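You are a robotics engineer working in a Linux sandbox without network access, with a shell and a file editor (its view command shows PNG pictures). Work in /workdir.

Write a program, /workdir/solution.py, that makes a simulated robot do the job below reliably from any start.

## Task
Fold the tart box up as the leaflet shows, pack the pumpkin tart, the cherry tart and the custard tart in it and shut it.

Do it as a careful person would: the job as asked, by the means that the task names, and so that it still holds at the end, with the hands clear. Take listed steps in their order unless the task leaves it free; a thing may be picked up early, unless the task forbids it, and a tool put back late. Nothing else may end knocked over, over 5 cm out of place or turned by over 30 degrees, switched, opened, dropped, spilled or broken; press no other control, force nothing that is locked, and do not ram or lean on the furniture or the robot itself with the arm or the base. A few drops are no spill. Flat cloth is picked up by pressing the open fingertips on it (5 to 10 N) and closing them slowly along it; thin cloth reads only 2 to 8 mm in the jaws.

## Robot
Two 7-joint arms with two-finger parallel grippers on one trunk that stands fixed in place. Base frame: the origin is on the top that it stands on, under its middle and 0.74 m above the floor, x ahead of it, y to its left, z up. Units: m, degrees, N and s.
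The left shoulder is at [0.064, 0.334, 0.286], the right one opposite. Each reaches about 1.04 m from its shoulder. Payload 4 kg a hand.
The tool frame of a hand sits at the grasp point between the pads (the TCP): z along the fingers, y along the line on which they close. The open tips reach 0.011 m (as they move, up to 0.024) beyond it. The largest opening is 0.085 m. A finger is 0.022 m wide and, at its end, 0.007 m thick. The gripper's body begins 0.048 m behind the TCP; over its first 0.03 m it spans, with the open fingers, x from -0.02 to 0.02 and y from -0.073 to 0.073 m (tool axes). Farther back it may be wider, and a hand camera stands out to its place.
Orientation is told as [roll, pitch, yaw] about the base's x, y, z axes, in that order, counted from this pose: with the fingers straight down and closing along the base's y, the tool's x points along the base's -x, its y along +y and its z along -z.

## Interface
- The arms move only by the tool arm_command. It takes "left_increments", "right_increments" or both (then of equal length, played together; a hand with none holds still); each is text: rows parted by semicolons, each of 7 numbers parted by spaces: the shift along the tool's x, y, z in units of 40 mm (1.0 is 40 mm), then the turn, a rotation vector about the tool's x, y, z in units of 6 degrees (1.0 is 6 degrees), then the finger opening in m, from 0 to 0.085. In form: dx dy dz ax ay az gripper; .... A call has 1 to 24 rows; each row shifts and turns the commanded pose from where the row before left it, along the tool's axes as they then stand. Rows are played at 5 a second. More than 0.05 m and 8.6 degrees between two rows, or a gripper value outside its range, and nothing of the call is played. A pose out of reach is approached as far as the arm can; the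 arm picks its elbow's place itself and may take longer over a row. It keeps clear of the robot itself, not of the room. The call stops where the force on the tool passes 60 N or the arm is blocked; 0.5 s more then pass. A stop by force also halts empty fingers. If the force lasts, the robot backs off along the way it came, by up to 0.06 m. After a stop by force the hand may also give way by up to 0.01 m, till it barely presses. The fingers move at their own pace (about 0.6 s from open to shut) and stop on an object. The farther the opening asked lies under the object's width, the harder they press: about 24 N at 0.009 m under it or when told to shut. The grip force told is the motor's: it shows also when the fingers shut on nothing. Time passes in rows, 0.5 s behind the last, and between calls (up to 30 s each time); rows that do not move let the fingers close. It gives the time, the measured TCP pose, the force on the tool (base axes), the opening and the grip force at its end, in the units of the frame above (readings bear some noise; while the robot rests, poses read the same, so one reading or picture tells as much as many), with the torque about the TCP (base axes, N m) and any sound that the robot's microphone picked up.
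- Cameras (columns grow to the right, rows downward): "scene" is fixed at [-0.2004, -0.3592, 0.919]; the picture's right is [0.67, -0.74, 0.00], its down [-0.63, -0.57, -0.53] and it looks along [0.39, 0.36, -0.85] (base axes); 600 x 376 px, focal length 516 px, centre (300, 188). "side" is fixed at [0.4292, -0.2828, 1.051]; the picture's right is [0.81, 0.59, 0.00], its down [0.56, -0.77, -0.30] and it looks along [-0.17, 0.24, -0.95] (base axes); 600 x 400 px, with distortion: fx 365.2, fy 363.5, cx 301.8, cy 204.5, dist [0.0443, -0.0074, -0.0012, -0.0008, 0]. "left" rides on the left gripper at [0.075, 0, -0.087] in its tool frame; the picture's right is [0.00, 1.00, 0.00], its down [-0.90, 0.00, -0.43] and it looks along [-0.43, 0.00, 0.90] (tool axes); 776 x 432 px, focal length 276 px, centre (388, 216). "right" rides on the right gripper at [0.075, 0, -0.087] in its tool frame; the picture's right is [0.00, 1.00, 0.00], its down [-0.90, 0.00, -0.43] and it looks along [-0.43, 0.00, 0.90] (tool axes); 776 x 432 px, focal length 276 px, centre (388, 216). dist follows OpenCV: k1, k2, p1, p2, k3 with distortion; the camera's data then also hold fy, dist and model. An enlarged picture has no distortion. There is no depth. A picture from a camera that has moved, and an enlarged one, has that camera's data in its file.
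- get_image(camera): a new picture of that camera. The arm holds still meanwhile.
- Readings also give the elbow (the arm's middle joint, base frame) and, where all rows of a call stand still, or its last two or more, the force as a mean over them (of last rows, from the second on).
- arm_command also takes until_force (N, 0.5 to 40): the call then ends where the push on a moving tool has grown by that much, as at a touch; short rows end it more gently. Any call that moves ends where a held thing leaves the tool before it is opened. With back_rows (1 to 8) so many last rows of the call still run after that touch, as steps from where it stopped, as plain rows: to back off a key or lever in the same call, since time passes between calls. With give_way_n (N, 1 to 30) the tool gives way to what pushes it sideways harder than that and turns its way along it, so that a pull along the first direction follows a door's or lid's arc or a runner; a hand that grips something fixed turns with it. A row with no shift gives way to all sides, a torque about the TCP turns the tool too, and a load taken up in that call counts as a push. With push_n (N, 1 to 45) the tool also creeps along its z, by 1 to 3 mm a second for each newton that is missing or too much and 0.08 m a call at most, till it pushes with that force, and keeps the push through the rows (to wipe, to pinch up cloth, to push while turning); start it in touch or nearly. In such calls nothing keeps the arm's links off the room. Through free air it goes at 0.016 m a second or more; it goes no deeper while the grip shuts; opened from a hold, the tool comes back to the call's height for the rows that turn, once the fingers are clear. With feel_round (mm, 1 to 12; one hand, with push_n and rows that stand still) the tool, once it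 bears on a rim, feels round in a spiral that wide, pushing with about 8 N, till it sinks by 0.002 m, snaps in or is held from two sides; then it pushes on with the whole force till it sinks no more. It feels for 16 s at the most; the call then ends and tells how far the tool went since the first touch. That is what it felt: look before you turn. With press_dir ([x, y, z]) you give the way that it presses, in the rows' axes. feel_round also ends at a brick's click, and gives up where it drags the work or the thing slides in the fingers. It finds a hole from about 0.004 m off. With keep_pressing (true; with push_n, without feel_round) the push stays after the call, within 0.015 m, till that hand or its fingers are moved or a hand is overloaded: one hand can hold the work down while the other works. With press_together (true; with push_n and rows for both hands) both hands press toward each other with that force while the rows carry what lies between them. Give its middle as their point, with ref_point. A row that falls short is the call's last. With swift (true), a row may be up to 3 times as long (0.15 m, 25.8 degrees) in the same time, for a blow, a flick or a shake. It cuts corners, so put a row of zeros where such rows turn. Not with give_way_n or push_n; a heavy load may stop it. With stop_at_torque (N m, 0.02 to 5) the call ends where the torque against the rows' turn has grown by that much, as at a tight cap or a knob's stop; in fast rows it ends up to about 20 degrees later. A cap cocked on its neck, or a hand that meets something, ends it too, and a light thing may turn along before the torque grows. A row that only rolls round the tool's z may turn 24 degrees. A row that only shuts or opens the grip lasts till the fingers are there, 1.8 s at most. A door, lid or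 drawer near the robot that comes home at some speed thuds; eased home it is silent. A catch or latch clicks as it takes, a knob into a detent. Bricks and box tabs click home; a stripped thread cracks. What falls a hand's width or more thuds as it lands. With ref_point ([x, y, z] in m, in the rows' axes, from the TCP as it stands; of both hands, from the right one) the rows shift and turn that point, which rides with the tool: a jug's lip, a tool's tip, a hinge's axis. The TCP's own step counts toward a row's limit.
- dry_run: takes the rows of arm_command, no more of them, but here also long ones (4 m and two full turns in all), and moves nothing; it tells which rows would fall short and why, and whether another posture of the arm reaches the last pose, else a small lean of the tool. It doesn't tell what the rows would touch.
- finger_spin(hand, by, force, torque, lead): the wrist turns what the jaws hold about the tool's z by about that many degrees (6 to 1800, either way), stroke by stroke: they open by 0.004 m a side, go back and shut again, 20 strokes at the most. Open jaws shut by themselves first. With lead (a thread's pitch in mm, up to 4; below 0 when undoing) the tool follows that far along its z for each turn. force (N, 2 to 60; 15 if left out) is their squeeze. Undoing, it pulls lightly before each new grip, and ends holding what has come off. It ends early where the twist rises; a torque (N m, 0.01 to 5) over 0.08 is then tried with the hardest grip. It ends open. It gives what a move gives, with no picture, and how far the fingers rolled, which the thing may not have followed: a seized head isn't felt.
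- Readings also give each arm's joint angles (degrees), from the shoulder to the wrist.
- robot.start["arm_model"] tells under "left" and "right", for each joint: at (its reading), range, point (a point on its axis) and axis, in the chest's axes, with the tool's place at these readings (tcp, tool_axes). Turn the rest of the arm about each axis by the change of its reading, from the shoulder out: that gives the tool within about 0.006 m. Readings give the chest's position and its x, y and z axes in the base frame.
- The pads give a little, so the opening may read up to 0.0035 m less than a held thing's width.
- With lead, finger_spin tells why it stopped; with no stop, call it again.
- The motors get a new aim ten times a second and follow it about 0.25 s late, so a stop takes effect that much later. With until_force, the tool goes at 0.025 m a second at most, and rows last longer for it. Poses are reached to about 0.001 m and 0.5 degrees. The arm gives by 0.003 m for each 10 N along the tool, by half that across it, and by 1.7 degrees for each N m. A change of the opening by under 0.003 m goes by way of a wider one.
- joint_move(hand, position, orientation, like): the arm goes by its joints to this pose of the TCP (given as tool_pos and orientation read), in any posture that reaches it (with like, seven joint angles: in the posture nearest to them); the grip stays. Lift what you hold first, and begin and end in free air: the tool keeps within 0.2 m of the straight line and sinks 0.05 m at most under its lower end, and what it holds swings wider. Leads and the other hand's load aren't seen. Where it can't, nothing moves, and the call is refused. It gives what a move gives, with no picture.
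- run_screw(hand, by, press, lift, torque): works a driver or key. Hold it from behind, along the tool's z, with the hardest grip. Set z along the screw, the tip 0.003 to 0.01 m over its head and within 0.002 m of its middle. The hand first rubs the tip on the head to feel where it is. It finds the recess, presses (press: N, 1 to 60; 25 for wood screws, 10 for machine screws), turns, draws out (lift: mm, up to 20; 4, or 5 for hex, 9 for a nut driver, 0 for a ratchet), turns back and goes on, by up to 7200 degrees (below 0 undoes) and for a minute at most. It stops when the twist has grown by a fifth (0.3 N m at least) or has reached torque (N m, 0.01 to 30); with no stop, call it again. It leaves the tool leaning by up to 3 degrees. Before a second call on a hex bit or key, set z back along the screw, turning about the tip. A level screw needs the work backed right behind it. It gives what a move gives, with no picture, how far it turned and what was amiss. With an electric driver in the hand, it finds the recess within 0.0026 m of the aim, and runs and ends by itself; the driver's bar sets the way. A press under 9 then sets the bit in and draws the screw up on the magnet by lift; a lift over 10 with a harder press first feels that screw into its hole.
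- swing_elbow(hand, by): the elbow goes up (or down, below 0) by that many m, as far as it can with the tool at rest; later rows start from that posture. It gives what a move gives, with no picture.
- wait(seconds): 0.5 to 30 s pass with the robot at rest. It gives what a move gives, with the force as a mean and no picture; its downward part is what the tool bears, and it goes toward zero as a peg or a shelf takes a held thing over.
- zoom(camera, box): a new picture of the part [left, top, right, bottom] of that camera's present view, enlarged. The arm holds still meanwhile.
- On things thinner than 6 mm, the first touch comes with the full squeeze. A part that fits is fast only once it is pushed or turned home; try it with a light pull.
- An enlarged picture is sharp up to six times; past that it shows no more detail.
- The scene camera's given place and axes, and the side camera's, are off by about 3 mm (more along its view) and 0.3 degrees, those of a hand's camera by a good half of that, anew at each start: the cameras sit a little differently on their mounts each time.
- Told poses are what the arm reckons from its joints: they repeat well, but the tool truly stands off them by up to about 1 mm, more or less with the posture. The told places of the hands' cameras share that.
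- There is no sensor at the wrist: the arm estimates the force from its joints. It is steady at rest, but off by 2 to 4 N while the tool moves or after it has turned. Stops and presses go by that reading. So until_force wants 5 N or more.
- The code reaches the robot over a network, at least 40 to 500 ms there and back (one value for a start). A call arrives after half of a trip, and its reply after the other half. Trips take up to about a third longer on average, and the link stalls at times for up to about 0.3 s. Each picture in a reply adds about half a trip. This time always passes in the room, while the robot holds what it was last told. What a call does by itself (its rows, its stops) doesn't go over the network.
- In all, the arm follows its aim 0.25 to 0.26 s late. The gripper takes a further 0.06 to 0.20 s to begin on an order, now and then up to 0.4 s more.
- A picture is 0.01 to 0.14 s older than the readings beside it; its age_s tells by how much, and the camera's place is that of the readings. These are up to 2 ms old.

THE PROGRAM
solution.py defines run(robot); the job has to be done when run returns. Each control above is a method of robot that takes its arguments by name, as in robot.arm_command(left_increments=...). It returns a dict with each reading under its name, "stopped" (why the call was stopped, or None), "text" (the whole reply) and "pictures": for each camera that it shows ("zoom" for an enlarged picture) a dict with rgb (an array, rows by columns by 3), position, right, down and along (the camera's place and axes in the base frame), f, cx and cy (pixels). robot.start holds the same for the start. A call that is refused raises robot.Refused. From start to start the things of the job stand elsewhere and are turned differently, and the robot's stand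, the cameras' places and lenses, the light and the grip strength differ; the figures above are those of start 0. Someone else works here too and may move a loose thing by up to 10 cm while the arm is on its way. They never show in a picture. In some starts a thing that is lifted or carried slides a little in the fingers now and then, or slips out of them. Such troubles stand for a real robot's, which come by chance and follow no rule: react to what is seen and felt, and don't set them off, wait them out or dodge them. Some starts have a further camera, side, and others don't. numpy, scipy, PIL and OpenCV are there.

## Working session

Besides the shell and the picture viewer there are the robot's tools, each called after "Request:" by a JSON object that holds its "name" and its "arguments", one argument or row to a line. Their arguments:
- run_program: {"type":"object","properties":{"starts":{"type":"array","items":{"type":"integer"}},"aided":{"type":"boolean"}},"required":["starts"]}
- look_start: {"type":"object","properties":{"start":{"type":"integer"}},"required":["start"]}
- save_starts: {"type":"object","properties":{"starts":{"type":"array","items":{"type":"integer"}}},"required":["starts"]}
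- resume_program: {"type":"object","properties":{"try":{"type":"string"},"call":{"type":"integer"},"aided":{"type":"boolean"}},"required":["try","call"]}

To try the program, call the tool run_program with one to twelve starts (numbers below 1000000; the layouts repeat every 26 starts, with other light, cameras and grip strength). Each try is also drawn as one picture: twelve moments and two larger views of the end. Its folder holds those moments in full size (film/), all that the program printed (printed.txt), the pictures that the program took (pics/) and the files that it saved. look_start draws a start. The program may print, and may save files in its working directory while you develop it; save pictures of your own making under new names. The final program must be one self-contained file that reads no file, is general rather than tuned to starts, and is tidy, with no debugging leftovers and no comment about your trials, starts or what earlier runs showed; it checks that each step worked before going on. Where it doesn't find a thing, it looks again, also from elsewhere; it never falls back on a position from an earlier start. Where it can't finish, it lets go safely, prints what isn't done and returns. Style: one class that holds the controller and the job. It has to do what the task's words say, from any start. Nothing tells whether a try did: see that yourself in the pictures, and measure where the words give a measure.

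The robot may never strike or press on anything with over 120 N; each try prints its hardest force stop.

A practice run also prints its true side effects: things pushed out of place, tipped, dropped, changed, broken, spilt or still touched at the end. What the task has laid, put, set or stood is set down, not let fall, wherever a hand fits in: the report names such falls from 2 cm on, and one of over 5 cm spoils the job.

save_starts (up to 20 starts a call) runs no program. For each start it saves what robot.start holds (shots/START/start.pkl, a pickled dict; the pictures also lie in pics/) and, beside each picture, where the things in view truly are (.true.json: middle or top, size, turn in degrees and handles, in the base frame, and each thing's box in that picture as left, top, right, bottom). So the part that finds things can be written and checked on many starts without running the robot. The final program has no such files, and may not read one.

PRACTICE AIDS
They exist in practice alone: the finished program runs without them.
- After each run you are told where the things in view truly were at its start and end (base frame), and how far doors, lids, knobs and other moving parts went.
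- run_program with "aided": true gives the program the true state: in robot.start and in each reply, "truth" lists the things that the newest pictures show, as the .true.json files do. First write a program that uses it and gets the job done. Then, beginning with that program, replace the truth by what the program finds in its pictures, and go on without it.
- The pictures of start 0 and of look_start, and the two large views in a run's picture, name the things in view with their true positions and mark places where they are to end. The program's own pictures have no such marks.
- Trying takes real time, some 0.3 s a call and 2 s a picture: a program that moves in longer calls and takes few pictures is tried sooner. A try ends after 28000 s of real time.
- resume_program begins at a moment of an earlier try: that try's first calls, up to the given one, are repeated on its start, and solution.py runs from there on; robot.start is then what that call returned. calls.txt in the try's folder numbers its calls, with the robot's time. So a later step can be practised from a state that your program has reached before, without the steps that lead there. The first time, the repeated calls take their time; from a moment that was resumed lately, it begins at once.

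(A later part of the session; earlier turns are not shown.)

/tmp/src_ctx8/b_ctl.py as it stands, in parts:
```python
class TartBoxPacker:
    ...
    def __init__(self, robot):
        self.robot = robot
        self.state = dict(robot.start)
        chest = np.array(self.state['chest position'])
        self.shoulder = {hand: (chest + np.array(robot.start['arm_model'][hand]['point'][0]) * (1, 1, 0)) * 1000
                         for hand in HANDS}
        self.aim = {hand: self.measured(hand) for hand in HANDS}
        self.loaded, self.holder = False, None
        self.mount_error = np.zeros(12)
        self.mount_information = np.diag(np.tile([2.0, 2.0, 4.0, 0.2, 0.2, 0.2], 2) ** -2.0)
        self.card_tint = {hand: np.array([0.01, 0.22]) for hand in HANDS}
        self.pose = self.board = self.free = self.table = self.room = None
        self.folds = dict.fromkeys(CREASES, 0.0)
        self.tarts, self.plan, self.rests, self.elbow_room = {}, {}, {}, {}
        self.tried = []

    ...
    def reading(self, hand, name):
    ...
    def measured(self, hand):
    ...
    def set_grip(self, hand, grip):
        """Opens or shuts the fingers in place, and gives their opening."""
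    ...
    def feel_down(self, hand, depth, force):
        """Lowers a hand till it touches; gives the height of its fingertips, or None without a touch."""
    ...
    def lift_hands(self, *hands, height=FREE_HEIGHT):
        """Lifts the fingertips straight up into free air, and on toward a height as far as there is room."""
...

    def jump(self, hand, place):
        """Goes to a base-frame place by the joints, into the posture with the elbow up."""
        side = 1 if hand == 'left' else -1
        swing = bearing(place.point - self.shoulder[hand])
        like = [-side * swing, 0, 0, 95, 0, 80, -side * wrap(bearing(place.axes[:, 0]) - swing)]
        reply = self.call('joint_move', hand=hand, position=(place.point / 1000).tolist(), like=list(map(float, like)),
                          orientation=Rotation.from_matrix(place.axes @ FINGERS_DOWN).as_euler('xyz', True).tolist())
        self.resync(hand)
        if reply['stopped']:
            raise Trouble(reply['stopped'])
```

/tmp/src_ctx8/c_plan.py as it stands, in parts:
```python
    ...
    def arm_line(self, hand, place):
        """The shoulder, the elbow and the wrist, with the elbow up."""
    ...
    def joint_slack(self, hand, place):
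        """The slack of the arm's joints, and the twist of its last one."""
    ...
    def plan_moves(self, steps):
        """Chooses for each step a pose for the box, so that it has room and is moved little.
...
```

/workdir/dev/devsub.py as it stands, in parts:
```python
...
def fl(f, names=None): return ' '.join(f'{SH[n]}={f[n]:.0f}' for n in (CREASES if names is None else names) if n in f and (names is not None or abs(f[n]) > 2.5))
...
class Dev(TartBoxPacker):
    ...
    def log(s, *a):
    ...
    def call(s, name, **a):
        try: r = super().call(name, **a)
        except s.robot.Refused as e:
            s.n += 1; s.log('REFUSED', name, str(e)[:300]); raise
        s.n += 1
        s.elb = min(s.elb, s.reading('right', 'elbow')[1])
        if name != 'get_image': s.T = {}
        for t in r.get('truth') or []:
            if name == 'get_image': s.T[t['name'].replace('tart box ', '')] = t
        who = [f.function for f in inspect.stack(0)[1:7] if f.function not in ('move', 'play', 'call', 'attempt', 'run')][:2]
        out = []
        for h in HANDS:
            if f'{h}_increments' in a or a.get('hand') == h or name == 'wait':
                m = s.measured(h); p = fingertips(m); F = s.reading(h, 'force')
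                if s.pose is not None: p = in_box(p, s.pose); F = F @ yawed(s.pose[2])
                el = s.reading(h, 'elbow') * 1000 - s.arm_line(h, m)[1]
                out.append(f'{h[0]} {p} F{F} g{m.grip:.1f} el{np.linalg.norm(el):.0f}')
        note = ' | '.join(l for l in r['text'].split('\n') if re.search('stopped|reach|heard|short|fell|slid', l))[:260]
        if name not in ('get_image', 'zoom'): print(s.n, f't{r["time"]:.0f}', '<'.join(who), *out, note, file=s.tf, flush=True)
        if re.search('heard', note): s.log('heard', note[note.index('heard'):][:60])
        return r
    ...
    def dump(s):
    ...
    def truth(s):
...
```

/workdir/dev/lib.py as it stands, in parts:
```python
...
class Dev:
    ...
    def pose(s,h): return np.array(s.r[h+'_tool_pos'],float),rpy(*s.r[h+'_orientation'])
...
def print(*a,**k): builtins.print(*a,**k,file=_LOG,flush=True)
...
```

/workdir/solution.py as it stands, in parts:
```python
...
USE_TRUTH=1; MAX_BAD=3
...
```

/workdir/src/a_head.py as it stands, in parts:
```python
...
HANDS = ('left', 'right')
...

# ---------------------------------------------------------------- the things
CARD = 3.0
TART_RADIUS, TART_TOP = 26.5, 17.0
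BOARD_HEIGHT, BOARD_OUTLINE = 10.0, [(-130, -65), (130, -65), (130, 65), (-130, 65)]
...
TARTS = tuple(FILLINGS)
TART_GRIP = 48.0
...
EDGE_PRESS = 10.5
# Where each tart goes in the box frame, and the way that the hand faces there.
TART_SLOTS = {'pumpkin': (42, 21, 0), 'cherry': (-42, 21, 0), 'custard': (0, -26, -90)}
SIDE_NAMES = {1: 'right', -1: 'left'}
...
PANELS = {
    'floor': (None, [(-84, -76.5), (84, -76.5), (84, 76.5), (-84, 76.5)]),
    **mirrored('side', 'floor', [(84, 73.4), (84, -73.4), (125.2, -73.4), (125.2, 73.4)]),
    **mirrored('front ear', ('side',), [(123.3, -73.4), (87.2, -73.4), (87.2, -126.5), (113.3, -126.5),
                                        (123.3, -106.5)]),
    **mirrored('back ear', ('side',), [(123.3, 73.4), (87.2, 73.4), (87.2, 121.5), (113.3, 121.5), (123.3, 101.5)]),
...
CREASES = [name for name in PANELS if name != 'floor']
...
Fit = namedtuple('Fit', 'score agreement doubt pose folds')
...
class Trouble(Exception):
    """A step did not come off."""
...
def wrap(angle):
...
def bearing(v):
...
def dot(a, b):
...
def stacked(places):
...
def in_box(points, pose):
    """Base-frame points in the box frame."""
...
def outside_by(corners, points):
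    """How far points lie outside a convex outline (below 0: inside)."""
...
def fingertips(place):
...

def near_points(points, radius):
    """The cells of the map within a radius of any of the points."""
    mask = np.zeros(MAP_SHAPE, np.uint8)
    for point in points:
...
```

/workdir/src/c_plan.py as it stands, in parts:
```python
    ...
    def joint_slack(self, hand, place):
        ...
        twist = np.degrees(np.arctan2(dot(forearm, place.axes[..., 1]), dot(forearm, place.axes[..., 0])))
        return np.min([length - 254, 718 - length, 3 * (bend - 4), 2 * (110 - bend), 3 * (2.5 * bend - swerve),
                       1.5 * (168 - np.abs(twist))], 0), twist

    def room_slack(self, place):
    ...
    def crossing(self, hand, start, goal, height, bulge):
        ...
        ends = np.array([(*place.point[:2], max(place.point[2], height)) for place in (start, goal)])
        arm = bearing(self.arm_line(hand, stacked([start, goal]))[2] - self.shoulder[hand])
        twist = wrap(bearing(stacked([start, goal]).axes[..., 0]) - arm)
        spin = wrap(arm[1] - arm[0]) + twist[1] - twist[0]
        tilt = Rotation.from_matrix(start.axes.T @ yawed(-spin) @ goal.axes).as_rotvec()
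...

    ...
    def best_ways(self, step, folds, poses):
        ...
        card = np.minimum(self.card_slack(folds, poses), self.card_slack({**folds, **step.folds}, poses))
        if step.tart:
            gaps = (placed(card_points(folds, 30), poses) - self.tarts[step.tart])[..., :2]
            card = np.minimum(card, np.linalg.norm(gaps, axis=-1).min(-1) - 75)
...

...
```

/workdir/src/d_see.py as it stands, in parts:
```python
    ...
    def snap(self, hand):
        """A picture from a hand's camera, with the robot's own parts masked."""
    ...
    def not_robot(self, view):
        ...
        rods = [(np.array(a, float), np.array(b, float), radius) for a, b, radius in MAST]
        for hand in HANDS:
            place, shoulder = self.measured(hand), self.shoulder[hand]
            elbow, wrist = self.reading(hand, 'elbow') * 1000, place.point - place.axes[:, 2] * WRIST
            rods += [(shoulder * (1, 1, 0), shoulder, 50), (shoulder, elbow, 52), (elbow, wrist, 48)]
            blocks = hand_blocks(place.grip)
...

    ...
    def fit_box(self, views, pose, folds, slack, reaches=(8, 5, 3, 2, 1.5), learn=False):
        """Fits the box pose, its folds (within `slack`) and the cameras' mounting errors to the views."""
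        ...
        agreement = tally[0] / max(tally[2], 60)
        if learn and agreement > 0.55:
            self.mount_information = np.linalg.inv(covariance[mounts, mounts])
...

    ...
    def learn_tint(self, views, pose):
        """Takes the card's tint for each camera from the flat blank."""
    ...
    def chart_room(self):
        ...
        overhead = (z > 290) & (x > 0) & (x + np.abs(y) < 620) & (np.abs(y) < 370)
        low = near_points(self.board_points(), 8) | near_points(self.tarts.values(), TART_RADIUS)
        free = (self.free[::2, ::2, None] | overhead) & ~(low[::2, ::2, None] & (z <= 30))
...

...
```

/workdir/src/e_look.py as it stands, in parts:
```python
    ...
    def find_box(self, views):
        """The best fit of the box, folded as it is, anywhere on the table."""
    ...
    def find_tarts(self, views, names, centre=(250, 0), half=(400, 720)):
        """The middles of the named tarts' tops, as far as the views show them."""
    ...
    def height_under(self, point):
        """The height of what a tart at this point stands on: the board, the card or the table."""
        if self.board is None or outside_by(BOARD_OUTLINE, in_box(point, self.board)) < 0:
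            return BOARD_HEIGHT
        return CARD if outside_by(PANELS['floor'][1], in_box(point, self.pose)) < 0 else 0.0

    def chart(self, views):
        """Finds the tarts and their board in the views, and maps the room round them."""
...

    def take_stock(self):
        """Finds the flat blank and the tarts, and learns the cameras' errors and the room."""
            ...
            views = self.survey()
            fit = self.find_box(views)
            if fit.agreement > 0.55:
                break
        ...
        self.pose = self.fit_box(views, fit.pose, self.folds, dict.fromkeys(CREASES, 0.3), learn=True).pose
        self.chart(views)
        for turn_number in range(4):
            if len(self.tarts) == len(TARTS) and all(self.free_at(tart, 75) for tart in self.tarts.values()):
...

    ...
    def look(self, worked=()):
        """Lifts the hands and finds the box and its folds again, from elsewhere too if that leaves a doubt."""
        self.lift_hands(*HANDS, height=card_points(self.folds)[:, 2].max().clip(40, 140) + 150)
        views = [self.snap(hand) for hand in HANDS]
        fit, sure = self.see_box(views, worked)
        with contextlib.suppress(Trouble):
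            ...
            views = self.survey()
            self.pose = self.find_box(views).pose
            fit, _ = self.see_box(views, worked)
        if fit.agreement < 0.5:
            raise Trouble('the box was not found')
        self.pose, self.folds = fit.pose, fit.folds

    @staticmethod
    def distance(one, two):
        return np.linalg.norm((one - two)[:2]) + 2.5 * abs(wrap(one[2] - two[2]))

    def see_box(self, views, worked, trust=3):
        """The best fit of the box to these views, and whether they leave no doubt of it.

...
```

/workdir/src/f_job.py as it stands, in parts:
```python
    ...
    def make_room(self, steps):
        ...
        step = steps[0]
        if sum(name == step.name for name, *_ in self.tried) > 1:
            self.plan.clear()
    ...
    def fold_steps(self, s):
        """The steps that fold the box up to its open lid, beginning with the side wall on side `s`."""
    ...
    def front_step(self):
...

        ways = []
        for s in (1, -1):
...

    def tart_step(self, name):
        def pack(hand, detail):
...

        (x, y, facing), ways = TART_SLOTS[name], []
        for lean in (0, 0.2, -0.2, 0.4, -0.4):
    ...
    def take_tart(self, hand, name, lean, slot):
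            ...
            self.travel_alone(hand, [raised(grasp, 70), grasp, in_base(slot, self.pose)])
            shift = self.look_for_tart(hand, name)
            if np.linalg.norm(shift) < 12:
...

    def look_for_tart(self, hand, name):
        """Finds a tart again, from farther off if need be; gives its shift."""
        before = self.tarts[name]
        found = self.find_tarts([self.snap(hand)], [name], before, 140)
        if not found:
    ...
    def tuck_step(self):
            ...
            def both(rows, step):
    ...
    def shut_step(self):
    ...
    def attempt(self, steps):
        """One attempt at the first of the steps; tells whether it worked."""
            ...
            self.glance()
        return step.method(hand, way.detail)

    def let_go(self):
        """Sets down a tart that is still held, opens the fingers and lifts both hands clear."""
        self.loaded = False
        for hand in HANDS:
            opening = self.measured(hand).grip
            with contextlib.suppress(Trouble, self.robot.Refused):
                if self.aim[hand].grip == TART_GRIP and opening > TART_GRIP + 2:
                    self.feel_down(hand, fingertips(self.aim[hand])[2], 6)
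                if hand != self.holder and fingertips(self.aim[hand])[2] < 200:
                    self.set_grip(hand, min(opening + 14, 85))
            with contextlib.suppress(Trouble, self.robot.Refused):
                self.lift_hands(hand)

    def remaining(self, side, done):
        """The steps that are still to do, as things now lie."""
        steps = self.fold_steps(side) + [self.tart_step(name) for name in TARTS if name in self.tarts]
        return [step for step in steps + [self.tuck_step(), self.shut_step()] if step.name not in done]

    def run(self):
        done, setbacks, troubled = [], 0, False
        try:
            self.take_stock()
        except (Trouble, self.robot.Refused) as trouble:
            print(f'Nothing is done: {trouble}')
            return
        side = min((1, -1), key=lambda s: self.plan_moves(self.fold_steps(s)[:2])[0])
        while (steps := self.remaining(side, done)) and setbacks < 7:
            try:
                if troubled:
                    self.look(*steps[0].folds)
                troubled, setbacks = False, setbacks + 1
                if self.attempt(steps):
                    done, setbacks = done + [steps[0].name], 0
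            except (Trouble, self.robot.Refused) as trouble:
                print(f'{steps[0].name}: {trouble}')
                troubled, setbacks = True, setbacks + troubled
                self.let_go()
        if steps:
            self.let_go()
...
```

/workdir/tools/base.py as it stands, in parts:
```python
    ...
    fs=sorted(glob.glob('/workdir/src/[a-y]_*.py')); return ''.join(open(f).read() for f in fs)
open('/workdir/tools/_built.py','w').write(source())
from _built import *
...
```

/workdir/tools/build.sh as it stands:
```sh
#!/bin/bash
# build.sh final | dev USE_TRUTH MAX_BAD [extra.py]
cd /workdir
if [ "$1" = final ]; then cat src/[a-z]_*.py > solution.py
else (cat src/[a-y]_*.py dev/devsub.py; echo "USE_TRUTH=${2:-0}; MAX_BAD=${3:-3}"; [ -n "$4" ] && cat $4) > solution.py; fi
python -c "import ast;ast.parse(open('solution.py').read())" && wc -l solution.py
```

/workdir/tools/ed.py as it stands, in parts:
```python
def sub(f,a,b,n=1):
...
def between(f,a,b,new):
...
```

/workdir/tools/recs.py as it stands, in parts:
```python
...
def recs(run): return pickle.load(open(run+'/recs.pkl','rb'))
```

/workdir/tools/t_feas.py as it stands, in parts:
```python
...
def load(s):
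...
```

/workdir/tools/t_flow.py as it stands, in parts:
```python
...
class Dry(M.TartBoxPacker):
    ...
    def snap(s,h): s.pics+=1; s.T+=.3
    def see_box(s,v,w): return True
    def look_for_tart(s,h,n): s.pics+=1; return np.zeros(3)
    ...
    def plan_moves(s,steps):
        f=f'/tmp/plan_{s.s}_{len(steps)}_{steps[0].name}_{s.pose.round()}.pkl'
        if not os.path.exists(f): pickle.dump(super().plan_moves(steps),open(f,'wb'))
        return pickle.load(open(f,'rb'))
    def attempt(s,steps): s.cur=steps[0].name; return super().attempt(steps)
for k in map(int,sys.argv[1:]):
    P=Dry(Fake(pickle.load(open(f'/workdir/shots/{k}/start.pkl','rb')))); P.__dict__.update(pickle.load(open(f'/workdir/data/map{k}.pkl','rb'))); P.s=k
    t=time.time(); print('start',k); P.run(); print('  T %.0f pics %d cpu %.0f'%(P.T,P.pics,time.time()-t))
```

```bash
cd /workdir; cat > /tmp/e.py <<'E'
import sys; sys.path.insert(0,'/workdir/tools')
from ed import *
sub('a_head.py','np.array([0.01, 0.22])','np.array([0.01, 0.17])')
between('e_look.py',"            fit = self.find_box(views)\n","        self.chart(views)\n        for turn_number",'''            pose = self.find_box(views).pose
            self.learn_tint(views, pose)
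            fit = self.fit_box(views, pose, self.folds, dict.fromkeys(CREASES, 0.3), learn=True)
            if fit.agreement > 0.65:
                break
        else:
            raise Trouble('the blank was not found')
        self.pose = fit.pose
''')
sub('d_see.py','if learn and agreement > 0.55','if learn and agreement > 0.65')
sub('c_plan.py','''        arm = bearing(self.arm_line(hand, stacked([start, goal]))[2] - self.shoulder[hand])
        twist = wrap(bearing(stacked([start, goal]).axes[..., 0]) - arm)
''','''        both = stacked([start, goal])
        arm, twist = bearing(self.arm_line(hand, both)[2] - self.shoulder[hand]), self.joint_slack(hand, both)[1]
        twist += wrap(bearing(both.axes[..., 0]) - arm - twist)
''')
sub('c_plan.py','''        return np.min([length - 254, 718 - length, 3 * (bend - 4), 2 * (110 - bend), 3 * (2.5 * bend - swerve),
                       1.5 * (168 - np.abs(twist))], 0), twist
''','''        past_mast = dot(MAST_AT_ELBOW - shoulder, side) * np.sign(-shoulder[1])
        return np.min([length - 254, 718 - length, 3 * (bend - 4), 2 * (110 - bend), 3 * (2.5 * bend - swerve),
                       1.5 * (168 - np.abs(twist)), np.maximum(past_mast - 60, 200 - (wrist - shoulder)[..., 1] * np.sign(-shoulder[1]))], 0), twist
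''')
sub('c_plan.py','''        past_mast = dot(MAST_AT_ELBOW - shoulder, side) * np.sign(-shoulder[1])
''','''        # The arm has to pass in front of the mast once it reaches in as far as that.
        inward = -np.sign(shoulder[1])
        mast = np.maximum(inward * dot(MAST_AT_ELBOW - shoulder, side) - 60, -inward * wrist[..., 1] - 90)
''')
sub('c_plan.py',"np.maximum(past_mast - 60, 200 - (wrist - shoulder)[..., 1] * np.sign(-shoulder[1]))","mast")
sub('a_head.py',"\n\n# ---------------------------------------------------------------- the things","\nMAST_AT_ELBOW = np.array([-72.0, 0.0, 500.0])\n\n# ---------------------------------------------------------------- the things")
sub('b_ctl.py','''    def jump(self, hand, place):''','''    def unwind(self, hand):
        """Gives a lifted arm its plain posture again if its first and third joints have wound against each other."""
        if abs(self.reading(hand, 'joint angles')[2]) > 45 and fingertips(self.aim[hand])[2] > 180:
            with contextlib.suppress(self.robot.Refused):
                self.jump(hand, self.aim[hand])

    def jump(self, hand, place):''')
sub('e_look.py','''        views = [self.snap(hand) for hand in HANDS]
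        fit, sure''','''        for hand in HANDS:
            self.unwind(hand)
        views = [self.snap(hand) for hand in HANDS]
        fit, sure''')
sub('e_look.py','''            raise Trouble('the box was not found')
        self.pose, self.folds = fit.pose, fit.folds
''','''            raise Trouble('the box was not found')
        self.pose, self.folds = fit.pose, fit.folds
        return views
''')
sub('a_head.py',"""TART_SLOTS = {'pumpkin': (42, 21, 0), 'cherry': (-42, 21, 0), 'custard': (0, -26, -90)}""","TART_SLOTS = (42, 21, 0), (-42, 21, 0), (0, -26, -90)")
sub('a_head.py',"# Where each tart goes in","# Where the tarts go in")
sub('a_head.py',"        self.tried = []","        self.packed, self.tried = [], []")
f='f_job.py'
sub(f,"def tart_step(self, name):","def tart_step(self, name, x, y, facing):")
sub(f,"(x, y, facing), ways = TART_SLOTS[name], []","ways = []")
sub(f,"shift = self.look_for_tart(hand, name)","shift = self.look_for_tart([self.snap(hand)], name)")
sub(f,"def look_for_tart(self, hand, name)","def look_for_tart(self, views, name)")
sub(f,"self.find_tarts([self.snap(hand)], [name], before, 140)","self.find_tarts(views, [name], before, 140)")
sub('c_plan.py',"        if step.tart:\n","        if step.tart and not self.boxed(step.tart):\n")
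sub('e_look.py',"    def chart(self, views):",'''    def boxed(self, name):
        """Whether this tart was last seen within the box's walls."""
        return outside_by(PANELS['floor'][1], in_box(self.tarts[name], self.pose)) < -18

    def chart(self, views):''')
sub('e_look.py','''        if self.board is None or outside_by(BOARD_OUTLINE, in_box(point, self.board)) < 0:
            return BOARD_HEIGHT
        return CARD if outside_by(PANELS['floor'][1], in_box(point, self.pose)) < 0 else 0.0
''','''        if outside_by(PANELS['floor'][1], in_box(point, self.pose)) < 0:
            return CARD
        return BOARD_HEIGHT * (self.board is None or outside_by(BOARD_OUTLINE, in_box(point, self.board)) < 0)
''')
sub('d_see.py',"near_points(self.tarts.values(), TART_RADIUS)","near_points(\n            [tart for name, tart in self.tarts.items() if not self.boxed(name)], TART_RADIUS)")
between(f,"        return step.method(hand, way.detail)",None,'''        step.method(hand, way.detail)
        self.folds.update(step.folds)
        return self.achieved(step)

    def achieved(self, step):
        """Looks whether things are as a step should leave them."""
        views = self.look(step.folds)
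        if not step.tart:
            return all(self.folds[name] >= angle for name, angle in step.least.items())
        if self.boxed(step.tart):
            self.look_for_tart(views, step.tart)
        place = in_box(self.tarts[step.tart], self.pose)[:2]
        # A tart that lies askew in the box is set right if it can be taken again, and else left there.
        astray = min(np.linalg.norm(place - slot[:2]) for slot in TART_SLOTS) > 12
        if not self.boxed(step.tart) or astray and self.tries(step) < 3:
            return False
        self.packed.append(place)
        del self.tarts[step.tart]
        return True

    def tries(self, step):
        return sum(name == step.name for name, *_ in self.tried)

    def let_go(self):
        """Sets down a tart that is still held, opens the fingers and lifts both hands clear."""
        self.loaded = False
        for hand in HANDS:
            opening = self.measured(hand).grip
            for _ in range(2 if self.aim[hand].grip == TART_GRIP and opening > TART_GRIP + 2 else 0):
                with contextlib.suppress(Trouble, self.robot.Refused):
                    self.unwind(hand)
                    self.feel_down(hand, fingertips(self.aim[hand])[2], 6)
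                    break
                with contextlib.suppress(Trouble, self.robot.Refused):
                    self.lift_hands(hand, height=200)
            with contextlib.suppress(Trouble, self.robot.Refused):
                if hand != self.holder and fingertips(self.aim[hand])[2] < 150:
                    self.set_grip(hand, min(opening + 14, 85))
            with contextlib.suppress(Trouble, self.robot.Refused):
                self.lift_hands(hand)

    def remaining(self, side, done):
        """The steps that are still to do, as things now lie."""
        slots = sorted(TART_SLOTS, key=lambda slot: -min([50] + [np.linalg.norm(at - slot[:2]) for at in self.packed]))
        tarts = [self.tart_step(name, *slot) for name, slot in zip([one for one in TARTS if one in self.tarts], slots)]
        steps = self.fold_steps(side) + tarts + [self.tuck_step(), self.shut_step()]
        return [step for step in steps if step.name not in done]

    def run(self):
        done, setbacks, troubled = [], 0, False
        try:
            self.take_stock()
        except (Trouble, self.robot.Refused) as trouble:
            print(f'Nothing is done: {trouble}')
            return
        side = min((1, -1), key=lambda s: self.plan_moves(self.fold_steps(s)[:2])[0])
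        while (steps := self.remaining(side, done)) and setbacks < 8:
            try:
                setbacks += 1
                if troubled and self.achieved(steps[0]) or self.attempt(steps):
                    done, setbacks = done + [steps[0].name], 0
                troubled = False
            except (Trouble, self.robot.Refused) as trouble:
                print(f'{steps[0].name}: {trouble}')
                troubled = True
                self.let_go()
        if steps:
            self.let_go()
            print('Not done:', ', '.join(step.name for step in steps))
''')
sub(f,"        if sum(name == step.name for name, *_ in self.tried) > 1:","        if self.tries(step) > 1:")
# dev
d='/workdir/dev/devsub.py'
between(d,"    def see_box(s","    def take_stock(s",'''    def see_box(s, views, worked, trust=3):
        rec = dict(step=s.cur, views=[s.metas[id(v.colour)] for v in views], pose=s.pose.copy(), folds=dict(s.folds), worked=worked, trust=trust,
                   err=s.mount_error.copy(), info=s.mount_information.copy(), tint=dict(s.card_tint), tarts=dict(s.tarts))
        tp, tf = s.truth(); rec.update(tp=tp, tf=tf, T=dict(s.T)); s.recs.append(rec)
        fit, sure = super().see_box(views, worked, trust); pose, folds = fit.pose, fit.folds
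        if tp is not None:
            d = pose - tp; d[2] = wrap(d[2]); tp[2] = pose[2] - d[2]; mv = tp - rec['pose']
            s.log(f'  look mv{mv} err{d}', fl({n: folds[n] - tf[n] for n in tf if abs(folds[n] - tf[n]) > 3}), s.dbg, '' if sure else 'UNSURE', '| true ' + fl(tf, worked) if worked else '',
                  f'tilt {s.T["tart box"]["tilt"]}' if s.T['tart box'].get('tilt') else '')
            if USE_TRUTH: return fit._replace(pose=tp, folds={**folds, **tf}, agreement=1), True
        else: s.log(f'  look mv{pose - rec["pose"]}', s.dbg, '' if sure else 'UNSURE', '| seen ' + fl(folds, worked) if worked else '')
        return fit, sure
    def unwind(s, hand):
        q = s.reading(hand, 'joint angles'); n = s.n; super().unwind(hand)
        if s.n > n: s.log('UNWIND', hand, q[:3].round(), s.reading(hand, 'joint angles')[:3].round())
''')
sub(d,"el{np.linalg.norm(el):.0f}')","el{np.linalg.norm(el):.0f} q{s.reading(h, \"joint angles\")[2]:.0f}')")
sub('/workdir/tools/t_flow.py',"    def see_box(s,v,w): return True","    def see_box(s,v,w,t=0): return Fit(1,1,1,s.pose,s.folds),True")
sub('/workdir/tools/t_flow.py',"pickle.load(open(f'/workdir/shots/{k}/start.pkl','rb')))); P.__dict__.update(pickle.load(open(f'/workdir/data/map{k}.pkl','rb')))","pickle.load(open(f'/workdir/shots/{k%26}/start.pkl','rb')))); P.__dict__.update(pickle.load(open(f'/workdir/data/map{k}.pkl' if k<26 else sorted(glob.glob(f'/workdir/runs/*_start{k}/map.pkl'))[0],'rb')))")
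sub('/workdir/tools/t_flow.py',"        if not os.path.exists(f): pickle.dump(super().plan_moves(steps),open(f,'wb'))\n        return pickle.load(open(f,'rb'))","        r=super().plan_moves(steps); print('  plan',len(steps),'%.1f'%r[0],sum(len(m) for _,m in r[1].values())); return r")
E
python /tmp/e.py; grep -h "plan 17" runs/055_start{33,43,48,50,28}/log.txt; ls data | head -40 | tr '\n' ' '; cd tools; export OMP_NUM_THREADS=1 OPENBLAS_NUM_THREADS=1; python t_flow.py 33 43 > /tmp/o1 2>&1 & sleep 2; python t_flow.py 48 50 > /tmp/o2 2>&1; wait; cat /tmp/o1 /tmp/o2 | cut -c1-200
```

```text
[15 t27] plan 17 cost 50.2 moves 9 28s
[17 t32] plan 17 cost 38.1 moves 8 41s
[13 t17] plan 17 cost 33.3 moves 7 24s
[15 t25] plan 17 cost 33.1 moves 6 38s
[13 t16] plan 17 cost 19.3 moves 4 47s
map0.pkl map1.pkl map19.pkl map22.pkl map25.pkl map4.pkl map5.pkl map7.pkl map8.pkl Traceback (most recent call last):
  File "/workdir/tools/t_flow.py", line 34, in <module>
    P=Dry(Fake(pickle.load(open(f'/workdir/shots/{k}/start.pkl','rb')))); P.__dict__.update(pickle.load(open(f'/workdir/data/map{k}.pkl','rb'))); P.s=k
                           ~~~~^^^^^^^^^^^^^^^^^^^^^^^^^^^^^^^^^^^^^^
FileNotFoundError: [Errno 2] No such file or directory: '/workdir/shots/33/start.pkl'
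Traceback (most recent call last):
  File "/workdir/tools/t_flow.py", line 34, in <module>
    P=Dry(Fake(pickle.load(open(f'/workdir/shots/{k}/start.pkl','rb')))); P.__dict__.update(pickle.load(open(f'/workdir/data/map{k}.pkl','rb'))); P.s=k
                           ~~~~^^^^^^^^^^^^^^^^^^^^^^^^^^^^^^^^^^^^^^
FileNotFoundError: [Errno 2] No such file or directory: '/workdir/shots/48/start.pkl'Traceback (most recent call last):
  File "/tmp/e.py", line 3, in <module>
    sub('a_head.py','np.array([0.01, 0.22])','np.array([0.01, 0.17])')
    ~~~^^^^^^^^^^^^^^^^^^^^^^^^^^^^^^^^^^^^^^^^^^^^^^^^^^^^^^^^^^^^^^^
  File "/workdir/tools/ed.py", line 3, in sub
    s=open(f).read(); assert s.count(a)>=1,(f,a); assert n==0 or s.count(a)==n,(f,a,s.count(a)); open(f,'w').write(s.replace(a,b))
                             ^^^^^^^^^^^^^
AssertionError: ('/workdir/src/a_head.py', 'np.array([0.01, 0.22])')
```

```bash
cd /workdir; sed -i "s/sub('a_head.py','np.array(\[0.01/sub('b_ctl.py','np.array([0.01/; s/sub('a_head.py',\"        self.tried = \[\]\"/sub('b_ctl.py',\"        self.tried = []\"/" /tmp/e.py; python /tmp/e.py && { cd tools; export OMP_NUM_THREADS=1 OPENBLAS_NUM_THREADS=1; python t_flow.py 33 43 > /tmp/o1 2>&1 & sleep 2; python t_flow.py 48 50 > /tmp/o2 2>&1; wait; cat /tmp/o1 /tmp/o2 | cut -c1-200; }
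```

```text
start 33
  plan 2 15.0 2
  plan 2 28.5 1
  plan 17 50.7 9
    the right side wall ['travel', 'travel_alone', 'shift_box'] {'rightr': -21}
    the pumpkin tart ['take_tart', 'pack', 'attempt'] {'leftr': -6}
    the pumpkin tart ['take_tart', 'pack', 'attempt'] {'leftr': -18}
    the pumpkin tart ['set_grip', 'take_tart', 'pack'] {'leftr': -24}
    the pumpkin tart ['carry', 'set_tart', 'pack'] {'leftr': -6}
    the cherry tart ['take_tart', 'pack', 'attempt'] {'leftr': -6}
    the cherry tart ['take_tart', 'pack', 'attempt'] {'leftr': -18}
    the cherry tart ['set_grip', 'take_tart', 'pack'] {'leftr': -24}
    the cherry tart ['carry', 'set_tart', 'pack'] {'leftr': -6}
    the custard tart ['take_tart', 'pack', 'attempt'] {'leftr': -6}
    the custard tart ['take_tart', 'pack', 'attempt'] {'leftr': -18}
    the custard tart ['set_grip', 'take_tart', 'pack'] {'leftr': -24}
    the custard tart ['carry', 'set_tart', 'pack'] {'leftr': -6}
  T 735 pics 129 cpu 26
start 43
  plan 2 22.8 2
  plan 2 9.0 2
  plan 17 38.2 9
    the left side wall ['travel', 'travel_alone', 'shift_box'] {'rightr': -21}
    the pumpkin tart ['take_tart', 'pack', 'attempt'] {'leftr': -6}
    the pumpkin tart ['take_tart', 'pack', 'attempt'] {'leftr': -18}
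    the pumpkin tart ['set_grip', 'take_tart', 'pack'] {'leftr': -24}
    the pumpkin tart ['carry', 'set_tart', 'pack'] {'leftr': -6}
    the cherry tart ['take_tart', 'pack', 'attempt'] {'leftr': -6}
    the cherry tart ['take_tart', 'pack', 'attempt'] {'leftr': -18}
    the cherry tart ['set_grip', 'take_tart', 'pack'] {'leftr': -24}
    the cherry tart ['carry', 'set_tart', 'pack'] {'leftr': -6}
    the custard tart ['take_tart', 'pack', 'attempt'] {'leftr': -6}
    the custard tart ['take_tart', 'pack', 'attempt'] {'leftr': -18}
    the custard tart ['set_grip', 'take_tart', 'pack'] {'leftr': -24}
    the custard tart ['carry', 'set_tart', 'pack'] {'leftr': -6}
  T 706 pics 129 cpu 29
start 48
  plan 2 1000001.9 0
  plan 2 6.2 1
  plan 17 33.6 8
    the pumpkin tart ['take_tart', 'pack', 'attempt'] {'leftr': -6}
    the pumpkin tart ['take_tart', 'pack', 'attempt'] {'leftr': -18}
    the pumpkin tart ['set_grip', 'take_tart', 'pack'] {'leftr': -24}
    the pumpkin tart ['carry', 'set_tart', 'pack'] {'leftr': -6}
    the cherry tart ['take_tart', 'pack', 'attempt'] {'rightr': -6}
    the cherry tart ['take_tart', 'pack', 'attempt'] {'rightr': -18}
    the cherry tart ['set_grip', 'take_tart', 'pack'] {'rightr': -24}
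    the cherry tart ['carry', 'set_tart', 'pack'] {'rightr': -6}
    the custard tart ['take_tart', 'pack', 'attempt'] {'rightr': -6}
    the custard tart ['take_tart', 'pack', 'attempt'] {'rightr': -18}
    the custard tart ['set_grip', 'take_tart', 'pack'] {'rightr': -24}
    the custard tart ['carry', 'set_tart', 'pack'] {'rightr': -6}
  T 709 pics 125 cpu 28
start 50
  plan 2 7.5 1
  plan 2 6.8 0
  plan 17 34.0 7
    the left side wall ['travel', 'attempt', 'attempt'] {'rightr': -21}
    the pumpkin tart ['take_tart', 'pack', 'attempt'] {'leftr': -6}
    the pumpkin tart ['take_tart', 'pack', 'attempt'] {'leftr': -18}
    the pumpkin tart ['set_grip', 'take_tart', 'pack'] {'leftr': -24}
    the pumpkin tart ['carry', 'set_tart', 'pack'] {'leftr': -6}
    the cherry tart ['take_tart', 'pack', 'attempt'] {'leftr': -6}
    the cherry tart ['take_tart', 'pack', 'attempt'] {'leftr': -18}
    the cherry tart ['set_grip', 'take_tart', 'pack'] {'leftr': -24}
    the cherry tart ['carry', 'set_tart', 'pack'] {'leftr': -6}
    the custard tart ['take_tart', 'pack', 'attempt'] {'leftr': -6}
    the custard tart ['take_tart', 'pack', 'attempt'] {'leftr': -18}
    the custard tart ['set_grip', 'take_tart', 'pack'] {'leftr': -24}
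    the custard tart ['carry', 'set_tart', 'pack'] {'leftr': -6}
  T 668 pics 121 cpu 26
```

```bash
cd /workdir; tools/build.sh dev 0 7; cat tools/brief2.py; python -m pyflakes solution.py 2>&1 | head
```

```text
1830 solution.py
# brief2.py RUNGLOB: only events (no vision errors)
import sys,glob,re
for d in sorted(glob.glob('/workdir/runs/'+sys.argv[1]+'*')):
    out=[]
    for l in open(d+'/log.txt'):
        l=l.rstrip().replace('array','').replace('the ',''); m=re.match(r'\[(\d+) t(\d+)\] (.*)',l)
        if not m: out.append(l[:160]); continue
        n,t,x=m.groups(); x=re.sub(r'\s+',' ',x).replace('[ ','[').replace(' ]',']').strip()
        if x.startswith('STEP'): out.append('|'+n+':'+''.join(w[:2] for w in x[5:].split()))
        elif x.startswith('shift'): out.append('sh')
        elif x.startswith('way'): out.append(x[4]+'.'.join(x.split()[2:-2])+'/'+x.split()[-1])
        elif x.startswith('look'):
            v=[float(q) for q in re.findall(r'\[([^\]]*)\]',x)[0].split()]
            if (v[0]**2+v[1]**2)**.5>25: out.append('MV%.0f@%s'%((v[0]**2+v[1]**2)**.5,n))
            if 'UNSURE' in x and len(sys.argv)>2: out.append('?')
        elif x.startswith('FAILED'): out.append('FAILED@'+n)
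        elif x.startswith('END'): out.append('END t'+t+' '+x[x.index('real'):])
        elif x.startswith(('TROU','REFU','CRASH','gave')): out.append(x[:70]+'@'+n)
        elif x.startswith('heard') and 'click' not in x: out.append(x[6:40]+'@'+n)
    print('==',d.split('/')[-1],' '.join(out))
python3.13: No module named pyflakes
```

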